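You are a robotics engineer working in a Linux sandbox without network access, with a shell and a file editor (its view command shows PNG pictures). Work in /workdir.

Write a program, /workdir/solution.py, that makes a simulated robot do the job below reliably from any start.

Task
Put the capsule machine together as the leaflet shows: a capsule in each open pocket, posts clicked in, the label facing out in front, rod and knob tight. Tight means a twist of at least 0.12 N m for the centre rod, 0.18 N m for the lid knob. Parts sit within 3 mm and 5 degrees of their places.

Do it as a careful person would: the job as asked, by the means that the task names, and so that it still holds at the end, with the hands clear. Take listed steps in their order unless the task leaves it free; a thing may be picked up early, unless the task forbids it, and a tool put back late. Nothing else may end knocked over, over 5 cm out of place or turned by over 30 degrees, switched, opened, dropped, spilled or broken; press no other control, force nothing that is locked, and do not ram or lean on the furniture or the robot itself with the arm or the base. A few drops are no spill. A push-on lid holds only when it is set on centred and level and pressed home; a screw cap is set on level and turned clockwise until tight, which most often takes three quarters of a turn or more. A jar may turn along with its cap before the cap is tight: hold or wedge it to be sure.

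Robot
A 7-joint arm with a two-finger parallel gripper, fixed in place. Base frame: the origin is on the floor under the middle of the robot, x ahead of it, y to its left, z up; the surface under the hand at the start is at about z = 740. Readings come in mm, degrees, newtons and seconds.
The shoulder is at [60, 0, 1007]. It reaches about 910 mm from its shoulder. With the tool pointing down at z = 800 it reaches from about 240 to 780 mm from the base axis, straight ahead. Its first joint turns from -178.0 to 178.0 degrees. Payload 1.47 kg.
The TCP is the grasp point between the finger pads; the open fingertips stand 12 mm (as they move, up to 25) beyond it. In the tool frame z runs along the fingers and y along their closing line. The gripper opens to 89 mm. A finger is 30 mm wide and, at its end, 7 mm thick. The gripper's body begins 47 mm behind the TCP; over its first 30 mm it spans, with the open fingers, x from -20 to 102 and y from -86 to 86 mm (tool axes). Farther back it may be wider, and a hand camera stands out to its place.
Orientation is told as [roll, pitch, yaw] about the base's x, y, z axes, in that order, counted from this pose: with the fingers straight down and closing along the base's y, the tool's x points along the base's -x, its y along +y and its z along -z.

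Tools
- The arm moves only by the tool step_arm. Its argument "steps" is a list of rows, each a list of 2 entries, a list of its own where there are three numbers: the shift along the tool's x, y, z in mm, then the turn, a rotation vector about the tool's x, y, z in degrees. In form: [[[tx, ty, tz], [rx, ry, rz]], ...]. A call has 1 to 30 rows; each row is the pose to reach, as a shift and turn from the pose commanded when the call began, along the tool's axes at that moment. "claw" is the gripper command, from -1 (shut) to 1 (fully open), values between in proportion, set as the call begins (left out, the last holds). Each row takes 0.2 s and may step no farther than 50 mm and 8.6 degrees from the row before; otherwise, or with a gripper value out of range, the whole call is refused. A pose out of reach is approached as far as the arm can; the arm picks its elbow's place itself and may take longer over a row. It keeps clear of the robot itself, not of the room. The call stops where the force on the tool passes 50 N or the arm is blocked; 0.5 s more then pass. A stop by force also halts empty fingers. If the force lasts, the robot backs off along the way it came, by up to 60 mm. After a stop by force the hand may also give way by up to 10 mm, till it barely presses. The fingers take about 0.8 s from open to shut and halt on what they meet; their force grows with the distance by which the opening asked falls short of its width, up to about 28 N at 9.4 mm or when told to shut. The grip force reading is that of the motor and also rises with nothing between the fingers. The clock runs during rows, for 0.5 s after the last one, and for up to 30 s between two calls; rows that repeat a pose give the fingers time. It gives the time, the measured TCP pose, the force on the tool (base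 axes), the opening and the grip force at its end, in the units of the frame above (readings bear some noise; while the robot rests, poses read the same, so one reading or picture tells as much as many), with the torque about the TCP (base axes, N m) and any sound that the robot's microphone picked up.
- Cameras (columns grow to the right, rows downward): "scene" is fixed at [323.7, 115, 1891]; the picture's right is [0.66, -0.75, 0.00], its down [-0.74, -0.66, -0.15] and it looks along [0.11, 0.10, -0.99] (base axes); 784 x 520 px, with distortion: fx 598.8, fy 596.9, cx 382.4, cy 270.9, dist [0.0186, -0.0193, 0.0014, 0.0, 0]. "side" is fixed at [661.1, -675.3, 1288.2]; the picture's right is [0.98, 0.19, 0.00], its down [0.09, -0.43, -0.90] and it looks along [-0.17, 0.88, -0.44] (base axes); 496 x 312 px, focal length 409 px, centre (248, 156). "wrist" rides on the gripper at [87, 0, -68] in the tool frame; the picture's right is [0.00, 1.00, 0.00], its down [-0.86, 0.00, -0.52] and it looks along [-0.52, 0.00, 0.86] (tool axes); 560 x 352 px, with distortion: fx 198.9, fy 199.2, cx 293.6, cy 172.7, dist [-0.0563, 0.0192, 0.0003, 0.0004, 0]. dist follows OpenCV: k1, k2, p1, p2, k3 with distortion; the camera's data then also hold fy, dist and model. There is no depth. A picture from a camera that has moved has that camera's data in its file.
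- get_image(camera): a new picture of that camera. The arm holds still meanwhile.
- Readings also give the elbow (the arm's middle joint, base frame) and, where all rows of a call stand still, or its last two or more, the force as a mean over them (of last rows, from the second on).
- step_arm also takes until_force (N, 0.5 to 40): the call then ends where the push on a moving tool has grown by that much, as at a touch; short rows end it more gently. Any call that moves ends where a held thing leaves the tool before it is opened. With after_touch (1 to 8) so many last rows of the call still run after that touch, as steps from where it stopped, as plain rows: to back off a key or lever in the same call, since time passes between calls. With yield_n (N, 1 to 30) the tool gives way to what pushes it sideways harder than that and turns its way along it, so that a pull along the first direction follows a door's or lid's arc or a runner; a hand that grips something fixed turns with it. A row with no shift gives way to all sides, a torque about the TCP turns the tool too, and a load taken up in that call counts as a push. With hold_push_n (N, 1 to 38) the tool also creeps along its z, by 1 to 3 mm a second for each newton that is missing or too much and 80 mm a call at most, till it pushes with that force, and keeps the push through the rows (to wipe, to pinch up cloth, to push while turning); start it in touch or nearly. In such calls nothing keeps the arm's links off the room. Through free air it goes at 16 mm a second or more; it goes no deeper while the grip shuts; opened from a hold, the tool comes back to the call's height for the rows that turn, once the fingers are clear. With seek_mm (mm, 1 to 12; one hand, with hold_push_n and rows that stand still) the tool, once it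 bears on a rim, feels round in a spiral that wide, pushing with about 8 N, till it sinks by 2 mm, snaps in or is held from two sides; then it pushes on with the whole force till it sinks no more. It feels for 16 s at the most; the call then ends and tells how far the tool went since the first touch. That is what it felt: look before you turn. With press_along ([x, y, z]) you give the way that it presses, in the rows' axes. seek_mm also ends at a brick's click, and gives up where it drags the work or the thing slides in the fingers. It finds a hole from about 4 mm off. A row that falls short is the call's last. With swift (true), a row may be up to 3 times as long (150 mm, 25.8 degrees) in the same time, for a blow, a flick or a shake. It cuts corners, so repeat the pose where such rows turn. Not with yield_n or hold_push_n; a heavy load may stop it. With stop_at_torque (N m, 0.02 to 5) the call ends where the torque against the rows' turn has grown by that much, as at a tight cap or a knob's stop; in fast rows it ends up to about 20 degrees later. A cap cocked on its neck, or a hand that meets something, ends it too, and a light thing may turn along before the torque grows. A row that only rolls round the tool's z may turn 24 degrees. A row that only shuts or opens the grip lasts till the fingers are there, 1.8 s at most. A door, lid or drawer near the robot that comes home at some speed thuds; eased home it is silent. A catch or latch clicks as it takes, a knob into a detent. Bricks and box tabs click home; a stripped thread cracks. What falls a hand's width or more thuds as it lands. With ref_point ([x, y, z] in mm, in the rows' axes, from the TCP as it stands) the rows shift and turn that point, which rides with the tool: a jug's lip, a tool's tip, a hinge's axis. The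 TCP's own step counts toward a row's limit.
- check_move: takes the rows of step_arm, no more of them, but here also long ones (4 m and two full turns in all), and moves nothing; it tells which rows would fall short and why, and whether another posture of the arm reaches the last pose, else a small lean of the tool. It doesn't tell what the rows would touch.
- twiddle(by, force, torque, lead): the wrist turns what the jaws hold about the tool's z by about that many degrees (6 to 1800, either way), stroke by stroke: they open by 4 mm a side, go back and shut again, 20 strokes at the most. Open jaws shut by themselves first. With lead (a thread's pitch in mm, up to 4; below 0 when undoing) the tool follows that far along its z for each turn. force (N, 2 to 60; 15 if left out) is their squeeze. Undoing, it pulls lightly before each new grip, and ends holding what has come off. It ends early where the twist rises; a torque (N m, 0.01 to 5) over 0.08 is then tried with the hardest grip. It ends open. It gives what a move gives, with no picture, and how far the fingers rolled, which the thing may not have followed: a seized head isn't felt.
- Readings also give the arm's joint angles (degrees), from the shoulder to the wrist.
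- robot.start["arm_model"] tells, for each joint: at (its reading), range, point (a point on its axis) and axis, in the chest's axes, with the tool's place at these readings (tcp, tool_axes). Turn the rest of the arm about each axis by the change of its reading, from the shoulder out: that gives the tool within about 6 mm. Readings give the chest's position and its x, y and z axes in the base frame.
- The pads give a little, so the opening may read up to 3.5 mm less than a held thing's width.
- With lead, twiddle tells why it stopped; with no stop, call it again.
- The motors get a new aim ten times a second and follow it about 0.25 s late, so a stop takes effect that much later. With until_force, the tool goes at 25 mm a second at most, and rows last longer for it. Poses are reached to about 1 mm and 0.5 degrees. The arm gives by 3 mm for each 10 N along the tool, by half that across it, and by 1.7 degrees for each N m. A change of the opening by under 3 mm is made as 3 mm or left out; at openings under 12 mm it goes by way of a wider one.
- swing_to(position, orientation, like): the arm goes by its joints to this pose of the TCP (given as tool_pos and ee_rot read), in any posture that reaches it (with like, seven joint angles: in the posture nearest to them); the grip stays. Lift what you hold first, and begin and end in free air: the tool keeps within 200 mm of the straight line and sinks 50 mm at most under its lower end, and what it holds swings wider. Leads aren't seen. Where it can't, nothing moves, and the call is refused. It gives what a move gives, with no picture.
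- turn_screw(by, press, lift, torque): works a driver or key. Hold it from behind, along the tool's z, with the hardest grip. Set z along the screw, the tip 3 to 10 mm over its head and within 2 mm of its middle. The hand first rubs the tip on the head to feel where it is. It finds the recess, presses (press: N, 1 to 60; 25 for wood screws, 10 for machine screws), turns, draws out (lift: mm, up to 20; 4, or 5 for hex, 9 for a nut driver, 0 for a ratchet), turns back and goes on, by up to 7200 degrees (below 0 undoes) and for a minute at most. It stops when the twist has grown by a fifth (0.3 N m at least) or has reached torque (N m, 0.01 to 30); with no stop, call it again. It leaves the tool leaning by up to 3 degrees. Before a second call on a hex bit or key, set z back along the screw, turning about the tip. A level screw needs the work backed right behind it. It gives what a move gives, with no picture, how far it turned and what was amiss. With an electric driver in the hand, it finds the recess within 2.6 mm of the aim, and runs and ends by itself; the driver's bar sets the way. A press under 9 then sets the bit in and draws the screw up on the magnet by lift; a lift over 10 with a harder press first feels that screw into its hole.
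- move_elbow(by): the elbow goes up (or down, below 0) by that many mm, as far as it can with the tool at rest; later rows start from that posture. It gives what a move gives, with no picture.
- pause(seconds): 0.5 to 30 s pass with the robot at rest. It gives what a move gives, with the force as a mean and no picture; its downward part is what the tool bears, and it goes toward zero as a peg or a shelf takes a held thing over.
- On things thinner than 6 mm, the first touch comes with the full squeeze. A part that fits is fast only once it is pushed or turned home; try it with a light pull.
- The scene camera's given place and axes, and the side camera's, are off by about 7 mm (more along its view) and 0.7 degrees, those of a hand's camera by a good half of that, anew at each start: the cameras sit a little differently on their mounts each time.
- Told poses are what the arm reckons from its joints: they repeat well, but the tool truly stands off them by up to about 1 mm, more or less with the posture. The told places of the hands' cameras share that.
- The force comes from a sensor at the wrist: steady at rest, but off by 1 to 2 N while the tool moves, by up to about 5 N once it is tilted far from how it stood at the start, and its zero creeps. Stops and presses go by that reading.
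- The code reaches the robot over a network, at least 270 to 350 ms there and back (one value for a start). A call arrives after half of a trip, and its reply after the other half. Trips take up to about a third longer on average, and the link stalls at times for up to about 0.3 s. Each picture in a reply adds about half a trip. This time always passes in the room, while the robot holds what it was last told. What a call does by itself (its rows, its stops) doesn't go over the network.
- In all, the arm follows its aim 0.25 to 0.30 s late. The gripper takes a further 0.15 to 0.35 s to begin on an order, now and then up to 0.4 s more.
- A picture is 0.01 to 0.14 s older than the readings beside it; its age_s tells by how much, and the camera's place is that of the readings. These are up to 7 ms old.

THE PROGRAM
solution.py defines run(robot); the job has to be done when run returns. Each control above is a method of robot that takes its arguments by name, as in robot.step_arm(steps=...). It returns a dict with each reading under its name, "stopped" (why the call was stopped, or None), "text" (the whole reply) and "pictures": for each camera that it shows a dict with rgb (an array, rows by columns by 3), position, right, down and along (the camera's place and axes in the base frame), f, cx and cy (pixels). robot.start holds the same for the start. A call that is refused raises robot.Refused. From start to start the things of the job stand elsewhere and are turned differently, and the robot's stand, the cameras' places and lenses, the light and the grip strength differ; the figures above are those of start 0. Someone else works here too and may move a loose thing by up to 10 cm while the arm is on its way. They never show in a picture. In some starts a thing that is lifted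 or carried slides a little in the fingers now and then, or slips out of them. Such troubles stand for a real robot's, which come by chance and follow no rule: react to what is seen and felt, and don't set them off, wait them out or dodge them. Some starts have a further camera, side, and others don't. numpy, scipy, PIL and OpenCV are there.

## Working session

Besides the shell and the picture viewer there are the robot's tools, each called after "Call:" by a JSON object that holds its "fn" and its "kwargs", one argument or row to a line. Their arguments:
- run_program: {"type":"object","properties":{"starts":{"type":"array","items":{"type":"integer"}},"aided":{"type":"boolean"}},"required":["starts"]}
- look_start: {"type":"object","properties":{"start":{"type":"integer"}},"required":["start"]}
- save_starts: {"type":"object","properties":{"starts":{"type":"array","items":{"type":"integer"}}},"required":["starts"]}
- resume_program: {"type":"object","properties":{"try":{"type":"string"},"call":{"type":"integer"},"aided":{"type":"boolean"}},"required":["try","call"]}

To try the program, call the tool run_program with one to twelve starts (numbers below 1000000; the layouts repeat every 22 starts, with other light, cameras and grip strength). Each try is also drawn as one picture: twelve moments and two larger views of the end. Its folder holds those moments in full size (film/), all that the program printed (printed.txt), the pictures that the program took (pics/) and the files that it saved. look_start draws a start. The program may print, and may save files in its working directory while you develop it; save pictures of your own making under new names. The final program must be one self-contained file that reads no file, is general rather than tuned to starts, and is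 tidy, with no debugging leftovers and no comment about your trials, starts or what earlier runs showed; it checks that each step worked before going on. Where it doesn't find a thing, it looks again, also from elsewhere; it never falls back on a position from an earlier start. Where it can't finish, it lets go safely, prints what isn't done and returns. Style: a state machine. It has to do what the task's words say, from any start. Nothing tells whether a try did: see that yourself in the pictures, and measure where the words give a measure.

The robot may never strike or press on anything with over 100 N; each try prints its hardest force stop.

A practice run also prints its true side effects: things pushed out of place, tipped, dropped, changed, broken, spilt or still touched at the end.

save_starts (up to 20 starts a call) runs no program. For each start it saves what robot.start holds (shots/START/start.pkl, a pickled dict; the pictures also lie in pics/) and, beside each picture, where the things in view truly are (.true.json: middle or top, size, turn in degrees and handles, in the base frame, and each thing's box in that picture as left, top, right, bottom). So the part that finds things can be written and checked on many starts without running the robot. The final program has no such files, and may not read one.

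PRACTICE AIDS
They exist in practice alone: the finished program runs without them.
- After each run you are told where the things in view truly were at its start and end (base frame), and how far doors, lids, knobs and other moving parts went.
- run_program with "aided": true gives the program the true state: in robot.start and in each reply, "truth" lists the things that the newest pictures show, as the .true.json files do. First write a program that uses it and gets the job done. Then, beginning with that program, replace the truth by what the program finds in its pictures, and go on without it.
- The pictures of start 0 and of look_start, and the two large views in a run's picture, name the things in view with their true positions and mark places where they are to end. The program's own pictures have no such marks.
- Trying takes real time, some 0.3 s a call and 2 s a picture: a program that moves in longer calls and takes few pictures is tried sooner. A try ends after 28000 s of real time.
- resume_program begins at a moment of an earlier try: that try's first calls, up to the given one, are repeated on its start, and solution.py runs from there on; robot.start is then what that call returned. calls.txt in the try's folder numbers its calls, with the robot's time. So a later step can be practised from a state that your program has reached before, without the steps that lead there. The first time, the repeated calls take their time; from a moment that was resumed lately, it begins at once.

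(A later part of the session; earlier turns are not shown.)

View /workdir/m.png

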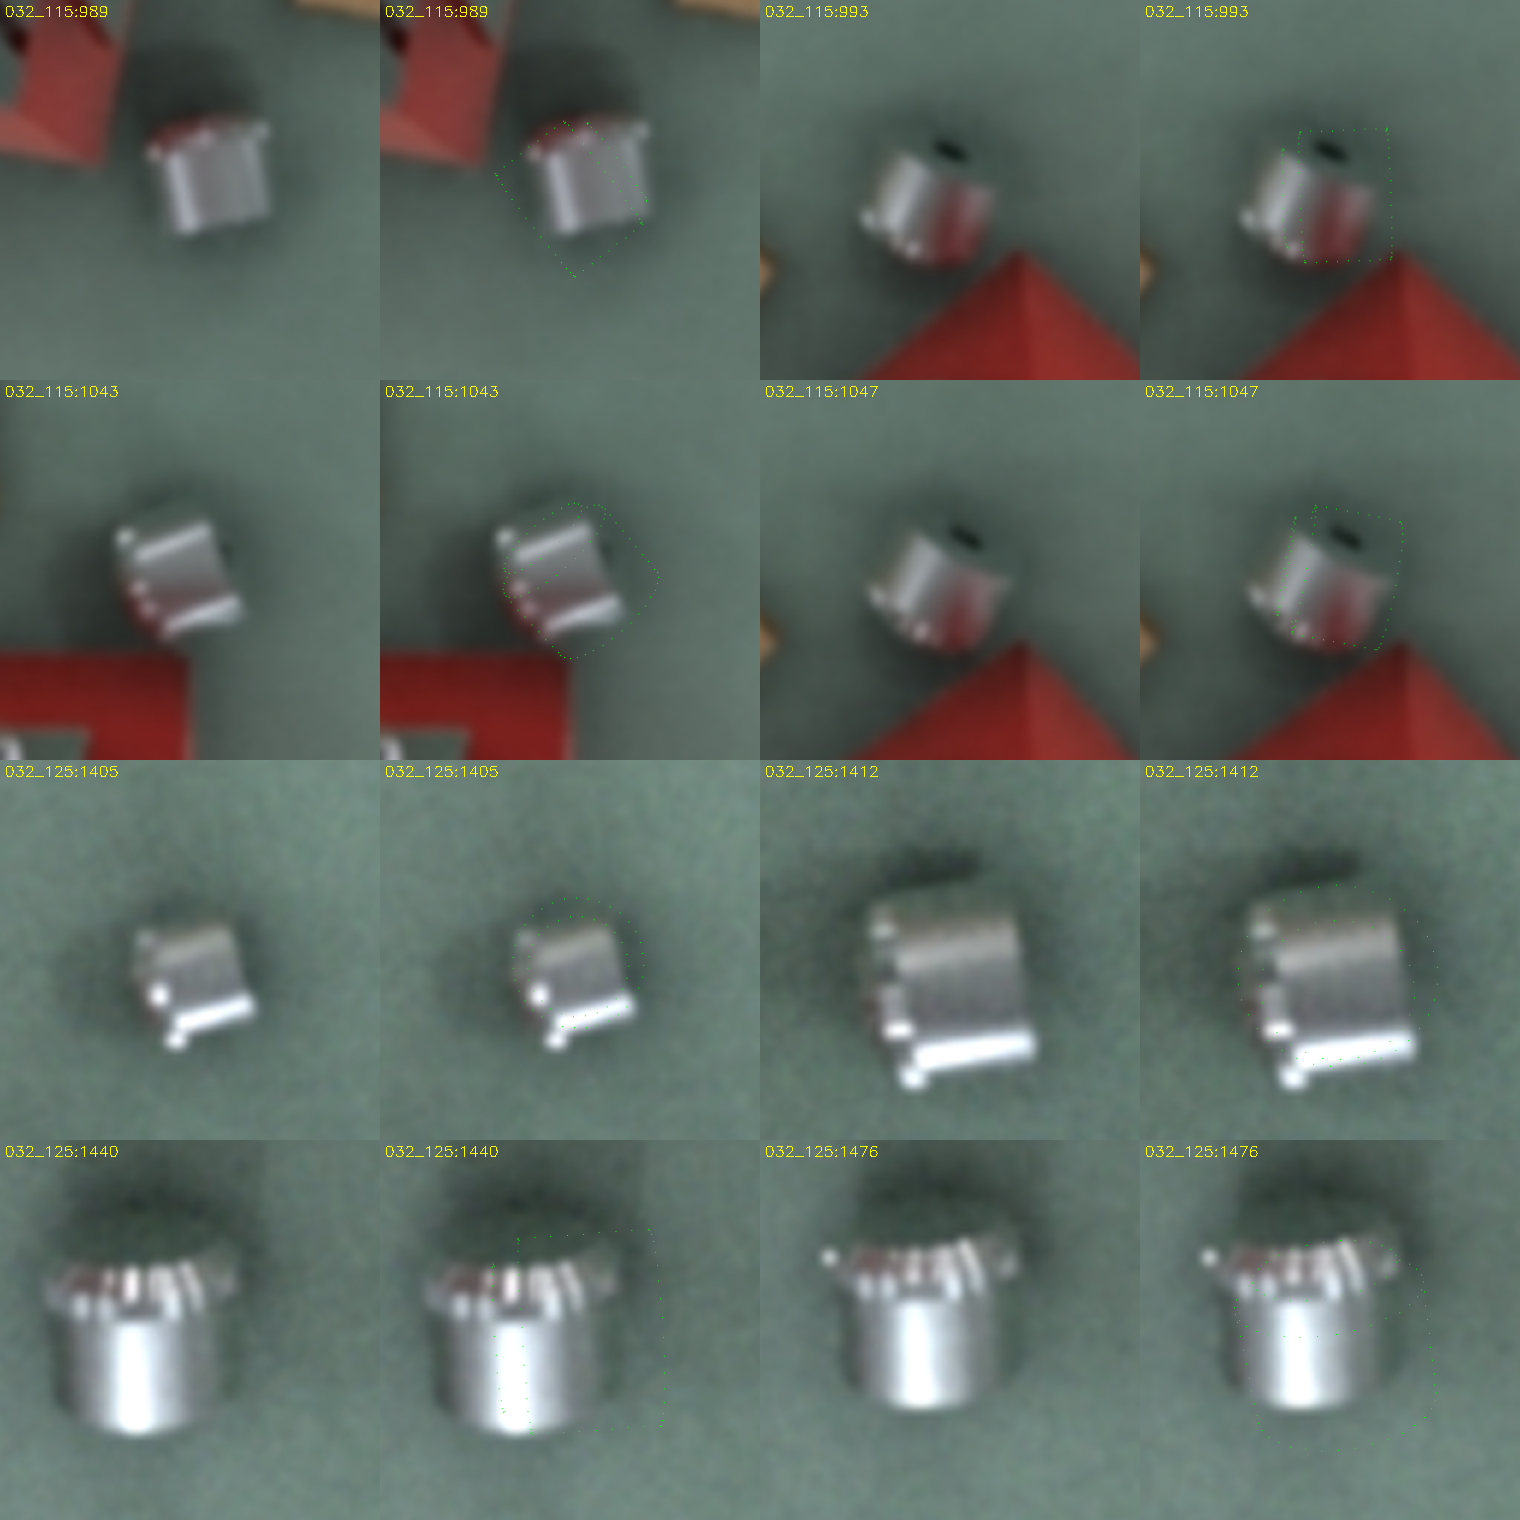

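```bash
cd /workdir && wc -l dev/src/*.py && cat dev/src/2_models.py
```

```text
    99 dev/src/1_geom.py
   244 dev/src/2_models.py
   346 dev/src/3_vision.py
   245 dev/src/4_find.py
   251 dev/src/5_arm.py
   242 dev/src/6_plan.py
   926 dev/src/7_job.py
  2353 total
# ---------------------------------------------------------------- shapes
# An edge sample is a point, a direction, a radius and a side. Where the radius is not zero, the
# sample stands for the outline of a round thing, which lies that far beside the point. Where the
# side is not zero, it counts only from where its upright face is hidden (1) or shows (-1).

def line(a, b, radius=0.0, pitch=2.5):
    a, b = np.array(a, float), np.array(b, float)
    count = max(2, int(np.linalg.norm(b - a) / pitch))
    points = a + np.linspace(0, 1, count + 2)[1:-1, None] * (b - a)
    return np.c_[points, np.tile([*unit(b - a), radius, 0], (count, 1))]


def outline(corners, z, pitch=2.5):
    sides = zip(corners, [*corners[1:], corners[0]])
    return np.vstack([line([*a, z], [*b, z], pitch=pitch) for a, b in sides])


def uprights(corners, z0, z1, pitch=2.5):
    return np.vstack([line([*c, z0], [*c, z1], pitch=pitch) for c in corners])


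def oblong(half_x, half_y, x=0.0, y=0.0):
    return [(x - half_x, y - half_y), (x + half_x, y - half_y),
            (x + half_x, y + half_y), (x - half_x, y + half_y)]


def ring(radius, z, x=0.0, y=0.0):
    """A circle; a radius below zero makes it the edge of a hole."""
    a = np.linspace(0, 2 * np.pi, max(12, int(2.5 * abs(radius))), endpoint=False)
    return np.c_[x + radius * np.cos(a), y + radius * np.sin(a), z + 0 * a,
                 -np.sin(a), np.cos(a), np.zeros((len(a), 3))]


def shaft(radius, z0, z1, x=0.0, y=0.0):
    return np.vstack([line((x, y, z0), (x, y, z1), side * radius) for side in (-1, 1)])


def ball(radius, z):
    return ring(0, z) + [0, 0, 0, 0, 0, 0, radius, 0]


def plate(edges, thickness):
    """The upper and lower edges of a plate, each only where it is the plate's silhouette."""
    return np.vstack([edges + [0, 0, 0, 0, 0, 0, 0, 1], edges + [0, 0, -thickness, 0, 0, 0, 0, -1]])


def box(half_x, half_y, z0, z1, x=0.0, y=0.0):
    return [x, y, (z0 + z1) / 2, half_x, half_y, (z1 - z0) / 2, 0]


def drum(radius, z0, z1, x=0.0, y=0.0):
    return [x, y, (z0 + z1) / 2, radius, radius, (z1 - z0) / 2, 1]


class Shape:
    """What a thing looks like (edges, points of given colours) and the room that it takes."""

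    def __init__(self, solids, edges=(), paints=None, symmetry=1, flanks=(), opaque=None):
        self.solids = np.array(solids, float)
        self.opaque = self.solids[:opaque]    # the others are clear
        self.edges = np.vstack([np.zeros((0, 8)), *edges])
        self.all_edges = np.vstack([self.edges, *flanks])    # with those that matter once it has tipped over
        self.paints = {colour: np.vstack(points)[:, :3] for colour, points in (paints or {}).items()}
        self.symmetry = symmetry    # look-alike turns about z; 0 for a round thing
        low = (self.solids[:, :3] - self.solids[:, 3:6]).min(0)
        high = (self.solids[:, :3] + self.solids[:, 3:6]).max(0)
        self.middle, self.radius = (low + high) / 2, np.linalg.norm(high - low) / 2
        self.height = high[2]

    def distance(self, points):
        """Signed distance from points in the shape's own frame to its solids."""
        nearest = np.full(points.shape[:-1], np.inf)
        for x, y, z, half_x, half_y, half_z, is_round in self.solids:
            dx, dy = abs(points[..., 0] - x), abs(points[..., 1] - y)
            dz = abs(points[..., 2] - z) - half_z
            dx, dy = (np.hypot(dx, dy) - half_x, -half_y) if is_round else (dx - half_x, dy - half_y)
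            outside = np.sqrt(sum(np.maximum(d, 0) ** 2 for d in (dx, dy, dz)))
            within = np.minimum(np.maximum(np.maximum(dx, dy), dz), 0)
            nearest = np.minimum(nearest, outside + within)
        return nearest

    def hides(self, points, eye):
        """Which points the solids hide from an eye, all in the shape's own frame."""
        hidden, rays = np.zeros(len(points), bool), unit(eye - points) + 1e-9
        for solid in self.opaque:
            start, half = points - solid[:3], solid[3:6] - 0.25
            enter, leave = np.sort([(-half - start) / rays, (half - start) / rays], axis=0)
            if solid[6]:
                speed = (rays[:, :2] ** 2).sum(1)
                closest = -(start * rays)[:, :2].sum(1) / speed
                chord = np.sqrt(np.maximum(closest ** 2 + (half[0] ** 2 - (start[:, :2] ** 2).sum(1)) / speed, 0))
                enter[:, :2], leave[:, :2] = (closest - chord)[:, None], (closest + chord)[:, None]
            hidden |= np.maximum(enter.max(1), 1.5) < leave.min(1)
        return hidden

    def drawn_as(self, *edges):
        other = copy.copy(self)
        other.edges = other.all_edges = np.vstack(edges)
        return other

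    @cached_property
    def skin(self):
        """Points on the solids' surfaces, for clearance checks."""
        clouds = []
        for solid in self.solids:
            axes = [np.linspace(-1, 1, min(9, int(half / 4) + 2)) for half in solid[3:6]]
            cube = np.array(list(itertools.product(*axes)))
            cube = cube[abs(cube).max(1) == 1]
            if solid[6]:
                cube[:, :2] = unit(cube[:, :2]) * abs(cube[:, :2]).max(1, keepdims=True)
            clouds.append(solid[:3] + cube * solid[3:6])
        return np.vstack(clouds)


def merged(pieces):
    """One shape, as seen from above, out of several that are given with their offsets."""
    whole = Shape(np.vstack([shape.opaque + np.r_[offset, np.zeros(4)] for shape, offset in pieces]),
                  [shape.edges + np.r_[offset, np.zeros(5)] for shape, offset in pieces])
    for shape, offset in pieces:
        for colour, points in shape.paints.items():
            shown = (points + offset)[~whole.hides(points + offset, 2000 * UP)]
            if len(shown) > len(whole.paints.get(colour, ())):
                whole.paints[colour] = shown
    return whole


SOCKETS = oblong(71, 71)
POCKETS = [(36, 0), (0, 36), (-36, 0), (0, -36)]
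RIM = [(-54, -80), (-54, -61), (-61, -61), (-61, 61), (61, 61), (61, -61), (-6, -61),
       (-6, -80), (80, -80), (80, 80), (-80, 80), (-80, -80)]
MECHANISM_TOP = [(-30, -12.4), (30, -12.4), (30, -8.3), (23.5, -8.3), (23.5, 12.4),
                 (-23.5, 12.4), (-23.5, -8.3), (-30, -8.3)]
BRUSH_PLATE = [(19, -57), (19, 57), (4.4, 57), (-18.8, 20), (-18.8, -20), (4.4, -57)]
ROD_SLOT = frame(-87.4, -58, 8)
POST_SLOTS = [frame(x, y, 10) for x, y in oblong(27.5, 27.5, -85.2, 22.5)]
PANE_SLOTS = [frame(62.5, y, 8) for y in (-57, -19, 19, 57)]
SLOT_EDGES = [*[outline(oblong(5.7, 5.7, *slot[:2, 3]), 22) for slot in POST_SLOTS],
              *[outline(oblong(67, 2.1, *slot[:2, 3]), 22, 5) for slot in PANE_SLOTS]]
PANE_LEAN = 4.0
LABEL = np.array(list(itertools.product(range(-52, 53, 4), [-1.5], (69, 77, 85))))

BODY = Shape(
    [box(80, 9.5, 0, 100, y=70.5), box(9.5, 80, 0, 100, x=70.5), box(9.5, 80, 0, 100, x=-70.5),
     box(43, 9.5, 0, 100, 37, -70.5), box(13, 9.5, 0, 100, -67, -70.5),
     box(80, 9.5, 0, 50, y=-70.5), drum(8, 0, 76), box(16, 38, 0, 50, 32, -23)],
    [outline(RIM, 100, 4), *[outline(oblong(5.5, 5.5, *s), 100) for s in SOCKETS]],
    {"red": [outline(oblong(70, 70), 100, 12)]}, symmetry=4,
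    flanks=[outline(oblong(80, 80), 0, 4), uprights([*oblong(80, 80), *oblong(61, 61)], 0, 100, 4)])
DRAWER = Shape(
    [box(19.2, 38.4, 0, 31), box(15.8, 3, 0, 75)],
    [outline(oblong(15.8, 3), 75, 1.5), plate(outline(oblong(19.2, 38.4), 31), 31),
     uprights(oblong(15.8, 3), 40, 75, 5)],
    {"black": [outline(oblong(14, 32), 31, 8), line((-14, 0, 75), (14, 0, 75))]}, symmetry=2,
    flanks=[uprights(oblong(19.2, 38.4), 0, 31)])
MECHANISM = Shape(
    [box(23.5, 12.4, 8, 58), box(30, 2.05, 0, 58, y=-10.35), box(28, 1.95, 0, 47.5, y=14.35),
     box(19.7, 5.7, 25, 30, y=-22.3), box(11, 2.1, 15, 38, y=-14.5)],
    [outline(MECHANISM_TOP, 58, 2), outline(oblong(19.7, 5.7, y=-22.3), 30, 3)],
    {"pale": [outline(oblong(20, 9), 58, 5), line((-16, -23, 30), (16, -23, 30), pitch=4)]},
    flanks=[uprights(oblong(30, 2.05, y=-10.35), 0, 58, 3), outline(oblong(30, 2.05, y=-10.35), 0, 3),
            uprights([(-23.5, 12.4), (23.5, 12.4)], 48, 58), uprights([(-28, 16.3), (28, 16.3)], 0, 47),
            line((-28, 16.3, 47.5), (28, 16.3, 47.5)), outline(oblong(28, 1.95, y=14.35), 0, 3),
            outline(oblong(19.7, 5.7, y=-22.3), 25, 3), *[line((x, -8, 8), (x, 12, 8), 0, 1.5) for x in (-23.5, 23.5)]])
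DECK = Shape(
    [box(60, 60, 0, 5), box(10, 10, 0, 24), box(8.5, 8.5, 0, 28),
     drum(3, 0, 18, 50, 50), drum(3, 0, 18, 50, -50)],
    [plate(outline(oblong(60, 60), 5, 3), 5), plate(ring(-17.2, 5, 36), 5), ring(4.2, 28)],
    {"pale": [outline(oblong(56, 56), 5, 14), *[ring(8, 5, *p) for p in POCKETS[1:]]]})
WHEEL = Shape(
    [drum(57, 0, 10.2), box(14.5, 14.5, 0, 30)],
    [plate(ring(57, 10.2)[::2], 10.2), *[plate(ring(-16.9, 10.2, *p), 10.2) for p in POCKETS],
     outline(oblong(14.5, 14.5), 30, 4), outline(oblong(10.5, 10.5), 30)],
    {"blue": [ring(2, 10, *c) for c in oblong(30, 30)]}, symmetry=4)
BRUSH = Shape(
    [*[box(7.3 + 2.32 * k, 57 - 7.4 * k, 16, 19.4, x=11.7 - 2.32 * k) for k in range(6)],
     box(3, 17.7, 16, 38, x=2), drum(6.5, 0, 19, 12, 50), drum(6.5, 0, 19, 12, -50)],
    [plate(outline(BRUSH_PLATE, 19.4), 3.5), outline(oblong(3, 17.7, x=2), 38, 2),
     uprights(oblong(3, 17.7, x=2), 21, 38, 4), shaft(6.5, 0, 15, 12, 50), shaft(6.5, 0, 15, 12, -50)],
    {"yellow": [outline([(16, -53), (16, 53), (6, 53), (-15, 19), (-15, -19), (6, -53)], 19.4, 8),
                line((2, -16, 37), (2, 16, 37), pitch=5)]})
STAND = Shape(
    [box(58.8, 27.4, 0, 8), box(25, 20, 0, 20), box(3, 16, 0, 20, x=50), box(3, 16, 0, 20, x=-50)],
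    [outline(oblong(58.8, 27.4), 8, 4)], {"wood": [outline(oblong(55, 24), 8, 10)]}, symmetry=2,
    flanks=[outline(oblong(58.8, 27.4), 0, 4)])
CAPSULE = Shape(
    [drum(15.5, 0, 12), drum(14.5, 0, 22), drum(11.5, 0, 28), drum(6, 0, 32)],
    [ring(15.5, 12), ring(15.5, 0.5), ball(10.7, 20)],
    {"pink": [ring(3, 24), ring(6, 21)]}, symmetry=0, flanks=[shaft(15.5, 0, 12)], opaque=1)
ROD = Shape(
    [drum(3.5, 12.5, 160), drum(11, 58, 77.5)],
    [shaft(3.5, 82, 144), shaft(3.8, 146, 160), ring(11, 77.5), ring(3.5, 160), shaft(3.5, 13, 56),
     shaft(11, 58, 77.5)], symmetry=0, flanks=[ring(11, 58), ring(3.5, 12.5), ring(3.5, 144)])
POST = Shape(
    [box(8.5, 8.5, 12, 112), box(5, 5, 0, 12)],
    [outline(oblong(2.3, 2.3, *c), 112) for c in oblong(5.8, 5.8)], symmetry=4,
    flanks=[uprights([*oblong(9, 9), *oblong(9, 2), *oblong(2, 9)], 14, 106, 8),
            outline(oblong(9, 9), 11, 2), uprights(oblong(5, 5), 0, 12), outline(oblong(4.5, 4.5), 0)])
PANE = Shape(
    [box(66, 1.5, 0, 99)],
    [outline(oblong(66, 1.55), 99, 4), uprights([(-66, 0), (66, 0)], 20, 99, 6)], symmetry=2,
    flanks=[outline(oblong(66, 1.55), 0, 4), uprights([(-66, 0), (66, 0)], 0, 99, 3)], opaque=0)
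LID = Shape(
    [box(84.5, 84.5, 0, 12), drum(20, 0, 26)],
    [plate(outline(oblong(84.4, 84.4), 11.8, 5), 11.8), ring(20, 26), ring(5.2, 26)],
    {"red": [outline(oblong(78, 78), 12, 20), outline(oblong(45, 45), 12, 20)]}, symmetry=4)
KNOB = Shape(
    [drum(14, 0, 18.5), drum(10.6, 0, 22.3)],
    [ring(10.6, 22.3), ring(14, 18.5)], {"pale": [ring(4, 22.3), ring(8, 22.3)]}, symmetry=0,
    flanks=[ring(14, 0), ring(4, 0), shaft(14, 0, 18.5)])
RACK = Shape(
    [box(142.5, 80, 0, 22), drum(10.5, 0, 50, -87.4, -58)],
    [outline(oblong(142.5, 80), 22, 5)], {"wood": [outline(oblong(135, 73), 22, 20)]}, symmetry=2,
    flanks=[*SLOT_EDGES, outline(oblong(142.5, 80), 0, 5), ring(10, 50, -87.4, -58), shaft(10, 22, 50, -87.4, -58)])
LEAFLET = Shape(
    [box(210, 90 - 4.6 * k, 0, 16 * k, y=90 + 4.6 * k) for k in range(1, 17)],
    [line((-210, 0, 5), (210, 0, 5), pitch=8),
     *[line((x, 0, 5), (x, 110, 196), pitch=6) for x in (-210, 210)]],
    {"pale": [line((-200, 3, 11), (200, 3, 11), pitch=20)]})
SURROUNDINGS = Shape([box(200, 700, 0, 700, x=320)], opaque=0)    # past an end of the table, anything may stand
PEDESTAL = Shape([box(150, 170, -60, 0, 18, 37), drum(60, 0, 330, 60), drum(40, 0, 1000, -115, 155)],
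                 opaque=0)    # the robot's own plate, column and camera mast
SLOTTED_RACK = RACK.drawn_as(RACK.edges, *SLOT_EDGES)
SQUAT = (CAPSULE, KNOB)    # these look much the same from all sides, and right themselves from a lean
ROD_TIP = ROD.drawn_as(shaft(3.8, 149, 160), ring(3.5, 160))


def tip_length(opening):
    """How far the fingertips stand beyond the TCP: they swing forward as they shut."""
    return np.interp(opening, [0, 8, 22, 33, 44, 67, 89], [24.4, 24.8, 25, 24.6, 23.4, 19.3, 12])


def fingers(opening):
    tip, pad = tip_length(opening), opening / 2
    layers = [(pad, pad + 7, tip - 17, tip), (pad, pad + 11.5, tip - 33, tip - 17),
              (pad, pad + 18, tip - 45, tip - 33), (pad * 0.8, pad * 0.8 + 36, -36, tip - 45),
              (pad * 0.6, pad * 0.6 + 54, -47, -36)]
    return [box(15, (outer - inner) / 2, z0, z1, y=side * (outer + inner) / 2)
            for inner, outer, z0, z1 in layers for side in (-1, 1)]


@lru_cache(maxsize=64)
def hand(opening):
    """Fingers, gripper body and camera in the tool's frame."""
    return Shape([*fingers(opening), box(32, 60 + 0.3 * opening, -150, -47), box(38, 30, -125, -47, x=66)])
```

```bash
cd /workdir && cat dev/src/4_find.py
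```

```text
# ---------------------------------------------------------------- finding things on the table

ON_TABLE = (5, 5, 0, 0, 0, 5)
ANY_WAY = (5, 5, 5, 8, 8, 8)
# The height and the least and greatest area of the patch of colour that gives a thing away.
PATCHES = {BODY: (80, 12000, 60000), RACK: (22, 12000, 70000), LID: (12, 9000, 40000),
           WHEEL: (10, 2500, 14000), DECK: (5, 5000, 19000), BRUSH: (19, 1000, 6000),
           STAND: (8, 500, 10000), DRAWER: (30, 1400, 8000), CAPSULE: (24, 80, 1100),
           MECHANISM: (52, 350, 4500), KNOB: (22, 120, 1300)}


def resting_poses(shape, point):
    """The ways in which a thing may lie at a point, and how far a fit may stray from them."""
    if shape is not BRUSH:
        return all_turns(shape, point), ON_TABLE
    leans = [frame(z=z, pitch=pitch) @ frame(z=-19) for z, pitch in ((15, -26), (22, 0), (19, 28))]
    return [pose @ lean for pose in all_turns(shape, point) for lean in leans], ANY_WAY


def table_outline(pictures):
    corners = []
    for picture in pictures:
        mask = cv2.morphologyEx(picture.colours["green"] & picture.clear, cv2.MORPH_OPEN, np.ones((7, 7)))
        for contour in cv2.findContours(mask, cv2.RETR_EXTERNAL, cv2.CHAIN_APPROX_SIMPLE)[0]:
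            if cv2.contourArea(contour) > 0.02 * mask.size:
                corners.extend(picture.on_level(contour, TABLE)[:, :2])
    return cv2.convexHull(np.array(corners, np.float32)) if corners else None


def table_sides(table):
    """The two corners of each side, in the order that has the table on the left; the ends come first."""
    corners = cv2.boxPoints(cv2.minAreaRect(table))
    return sorted(zip(corners, np.roll(corners, -1, 0)), key=lambda side: np.linalg.norm(side[1] - side[0]))


def inside(table, point):
    """How far a point lies within the table's edge."""
    return cv2.pointPolygonTest(table, (float(point[0]), float(point[1])), True)


def sightings(pictures, shape, table, others):
    """Poses and qualities of all that looks like a shape and is none of others, the best first."""
    height, smallest, largest = PATCHES[shape]
    seeds, found = [], []
    for picture in pictures:
        for seed in picture.blobs(next(iter(shape.paints)), TABLE + height, smallest, largest):
            ray = seed + np.arange(-12, 300, 4)[:, None] * unit(picture.pose[:3, 3] - seed)
            if inside(table, seed) > -15 and distance_to(ray, others).min() > 1:
                seeds.append((unit(seed - picture.pose[:3, 3])[2], seed))
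    tried = []
    for _, seed in sorted(seeds, key=lambda entry: entry[0])[:12]:
        views = by_view(pictures, seed)
        if not views or any(np.linalg.norm((seed - point)[:2]) < near for point, near in tried):
            continue
        poses, spread = resting_poses(shape, seed)
        span = 40 if shape is STAND else np.clip(0.25 * shape.radius, 8, 30)
        pose, quality = locate(views, shape, poses, span, spread, others, keep=8 if shape is BRUSH else 3)
        tried.append((seed, max(span / 2, 0.6 * shape.radius * (quality > 0.6))))
        found.append((pose, quality))
    distinct = []
    for pose, quality in sorted(found, key=lambda entry: -entry[1]):
        if all(gap(pose, other)[0] > 20 for other, _ in distinct):
            distinct.append((pose, quality))
    return distinct


def facing_front(pictures, body):
    """Of the body's four look-alike turns, the one with the notch in the front wall."""
    def mismatch(pose):
        notch = Shape(BODY.solids, [outline(oblong(24, 9.5, -30, -70.5), 100, 2)])
        along = abs(notch.edges[:, 3]) > 0.5
        supports = []
        for chosen in (along, ~along):
            part = Shape(BODY.solids, [notch.edges[chosen]])
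            supports.append(refine(pictures, part, pose, (0.1, 0.1, 0, 0, 0, 0), reaches=(1.2,))[1])
        return supports[0] - supports[1]
    return min((body @ frame(yaw=turn) for turn in (0, 90, 180, 270)), key=mismatch)


def find_leaflet(pictures, table, shoulder):
    """The pose of the standing leaflet, from the long straight foot of its white sheet."""
    best = None, 0.4
    for picture in pictures:
        mask = cv2.morphologyEx(picture.colours["pale"] & picture.clear, cv2.MORPH_CLOSE, np.ones((7, 7)))
        for contour in cv2.findContours(mask, cv2.RETR_LIST, cv2.CHAIN_APPROX_SIMPLE)[0]:
            corners = picture.on_level(cv2.approxPolyDP(contour, 3, True), TABLE + 5)
            for a, b in zip(corners, np.roll(corners, 1, 0)):
                if not 140 < np.linalg.norm(b - a) < 450 or min(inside(table, a), inside(table, b)) < 20:
                    continue
                if np.cross(b - a, a - shoulder)[2] < 0:
                    a, b = b, a
                along = unit(b - a)
                yaw = np.degrees(np.arctan2(along[1], along[0]))
                poses = [frame(*middle[:2], TABLE, yaw) for middle in (a + 210 * along, b - 210 * along)]
                views = [picture, *(p for p in pictures if p is not picture)]
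                best = max(best, locate(views, LEAFLET, poses, 12), key=lambda entry: entry[1])
    return best[0]


def label_share(pictures, pane):
    """How much of the label's yellow shows on a pane's -y side, whichever way the pane leans."""
    shares = [0.0]
    for picture, lean in itertools.product(pictures, (-PANE_LEAN, PANE_LEAN)):
        points = carry(pane @ frame(roll=lean), LABEL)
        if unit(picture.pose[:3, 3] - points.mean(0)) @ pane[:3, 1] < -0.25:
            yellow = picture.colours["yellow"] & picture.clear
            shares.append(picture.lookup(yellow, picture.project(points)).mean())
    return max(shares)


def label_match(pictures, pane):
    """How well the label shows where a pose has it: bright from the front and dull from behind."""
    total, points = 0.0, carry(pane, LABEL)
    for picture in pictures:
        front = -unit(picture.pose[:3, 3] - points.mean(0)) @ pane[:3, 1]
        bright, dull = (picture.lookup(picture.colours[colour] & picture.clear, picture.project(points)).mean()
                        for colour in ("yellow", "straw"))
        total += abs(front) * (bright + dull) + front * (3 * bright - dull)
    return total


def coin_slot_match(pictures, mechanism):
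    """How clearly the dark coin slot shows where a pose has it."""
    total = 0.0
    for picture in pictures:
        if unit(picture.pose[:3, 3] - mechanism[:3, 3]) @ mechanism[:3, 1] < -0.4:
            rows = (carry(mechanism, line((-13, -12.4, z), (13, -12.4, z))[:, :3]) for z in (50, 55))
            slot, beside = (picture.lookup(picture.rgb.sum(2), picture.project(row)).mean() for row in rows)
            total += (beside - slot) / (beside + 0.01)
    return total


# ---------------------------------------------------------------- finding a part that has fallen

def table_grid(table, pitch, margin):
    low, high = table.min((0, 1)), table.max((0, 1))
    points = itertools.product(np.arange(low[0], high[0], pitch), np.arange(low[1], high[1], pitch), [TABLE])
    return np.array([point for point in points if inside(table, point) > margin])


def grounded(points, things):
    """Points moved up or down to the top of whatever stands there."""
    levels = TABLE + np.arange(208, -1, -2.0)
    columns = np.repeat(np.array(points, float)[:, None], len(levels), 1)
    columns[..., 2] = levels
    solid = distance_to(columns, [thing for thing in things if thing[0] not in (PANE, POST, ROD)], 1) <= 0
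    solid[:, -1] = True
    return columns[np.arange(len(columns)), solid.argmax(1)]


def unexplained(picture, things, table):
    """A picture in which the leaflet and the edges of the table and of the things count as hidden."""
    mask = picture.clear.copy()
    rim = carry(inverse(picture.pose), outline(list(table[:, 0]), TABLE, 1)[:, :3])
    for pixel in picture.pixels(rim[rim[:, 2] > 50]):
        cv2.circle(mask, np.round(pixel).astype(int).tolist(), 3, 0, -1)
    for shape, pose in things:
        if shape is LEAFLET:
            hull = cv2.convexHull(picture.project(carry(pose, shape.skin)).astype(np.int32))
            cv2.polylines(cv2.fillConvexPoly(mask, hull, 0), [hull], True, 0, 8)
        points, directions = visible_edges(picture, shape, pose, every=True)
        ends = picture.project(carry(pose, points[:, None] + [[-2.5], [2.5]] * directions[:, None]))
        cv2.polylines(mask, list(np.round(ends).astype(np.int32)), False, 0, 2)
    rest = copy.copy(picture)
    rest.clear = mask
    return rest


def match_scores(pictures, maps, shape, poses):
    """How well each of many poses matches the pictures' edge maps and colours."""
    edges, total = thinned(shape.all_edges, 60).astype(np.float32), 0.0
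    for picture, image in zip(pictures, maps):
        to_camera = (inverse(picture.pose) @ poses).astype(np.float32)
        turns, shifts = to_camera[:, :3, :3].transpose(0, 2, 1), to_camera[:, None, :3, 3]
        points = edges[:, :3] @ turns + shifts
        normals = unit(np.cross(edges[:, 3:6] @ turns, points))
        layer = np.round(np.arctan2(normals[..., 1], normals[..., 0]) / np.pi * DIRECTIONS).astype(int)
        total += picture.lookup(image, picture.pixels(points + edges[:, 6:7] * normals), layer % DIRECTIONS).mean(1)
        for colour, painted in shape.paints.items():
            pixels = picture.pixels(thinned(painted, 10).astype(np.float32) @ turns + shifts)
            total += 0.3 / len(shape.paints) * picture.lookup(picture.colours[colour], pixels).mean(1)
    return total


def strewn(shape, seeds, random):
    """For each seed a pose that rests at its level, on a face or leaning on an edge."""
    count = len(seeds)
    angles = np.c_[random.uniform(0, 360, count), random.uniform(-45, 45, count) * random.integers(0, 2, count)]
    faces = Rotation.create_group("O").as_matrix()[random.integers(0, 24, count)]
    turns = Rotation.from_euler("ZX", angles, degrees=True).as_matrix() @ faces
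    poses = np.tile(np.eye(4), (count, 1, 1))
    poses[:, :3, :3] = turns
    poses[:, :3, 3] = seeds - (turns @ random.choice(shape.all_edges, count)[:, :3, None])[..., 0]
    poses[:, 2, 3] = seeds[:, 2] - (turns[:, 2] @ shape.skin.T).min(1)
    return poses


def jostled(shape, poses, size, random):
    """Poses moved at random so that their edges shift by about size; half of them stay level."""
    values = random.normal(0, size, (len(poses), 6)) * random.uniform(0.2, 1.2, (len(poses), 1))
    values[::2, 2:5] = 0
    moved = poses.copy()
    moved[:, :3, :3] = Rotation.from_rotvec(1.5 * values[:, 3:] / shape.radius).as_matrix() @ poses[:, :3, :3]
    moved[:, :3, 3] += values[:, :3] + (poses - moved)[:, :3, :3] @ shape.middle
    return moved


def hunt(pictures, shape, seeds, table, others, random):
    """Likely poses, the best first, of a part that may lie at any of seeds and in any way."""
    fresh = [np.where(unexplained(p, others, table).clear, p.edge_maps, np.float32(0.12)) for p in pictures]

    @lru_cache(maxsize=1)
    def maps(size):
        kernel = np.ones((2 * size - 1, 2 * size - 1))
        return [np.array([cv2.GaussianBlur(cv2.dilate(cv2.blur(layer, (2, 2)), kernel), (0, 0), 0.6 * size)
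                          for layer in layers]) for layers in fresh]

    seeds = grounded(seeds, others)
    odds = np.ones(len(seeds))
    for picture, layers in zip(pictures, fresh):
        signs = sum((picture.colours[colour] for colour in shape.paints), layers.max(0))
        odds *= 0.05 + picture.lookup(cv2.GaussianBlur(signs, (0, 0), 4), picture.project(seeds + 8 * UP))
    poses, scores = [], []
    for _ in range(20):
        poses.append(strewn(shape, random.choice(seeds, 4000, p=odds / odds.sum()), random))
        scores.append(match_scores(pictures, maps(3), shape, poses[-1]))
    poses, scores = np.concatenate(poses), np.concatenate(scores)
    for size, keep in ((3, 400), (3, 250), (2, 150), (2, 100), (2, 60), (1, 40), (1, 30), (1, 20), (1, 16)):
        poses = poses[np.argsort(-scores)[:8 * keep]]
        sunk = distance_to(np.array([carry(pose, thinned(shape.skin, 40)) for pose in poses]), others, 1).min(1)
        poses = poses[np.argsort(sunk < -3 * size, kind="stable")]
        cells = np.round(np.c_[(poses[:, :3, :3] @ shape.middle + poses[:, :3, 3]) / 20, 1.5 * poses[:, :3, 2]])
        poses = poses[np.sort(np.unique(cells, axis=0, return_index=True)[1])[:keep]]
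        for _ in range(2):
            brood = jostled(shape, np.repeat(poses, 24, 0), 1.6 * size, random)
            brood[::24] = poses
            scores = match_scores(pictures, maps(size), shape, brood).reshape(-1, 24)
            poses, scores = brood[24 * np.arange(len(poses)) + scores.argmax(1)], scores.max(1)
    return list(poses[np.argsort(-scores)])


def flips(shape, pose):
    """A pose and those turned half round about the part's middle."""
    middle = frame(*shape.middle)
    return [pose @ middle @ frame(yaw=yaw, roll=roll) @ inverse(middle) for roll in (0, 180) for yaw in (0, 180)]
```

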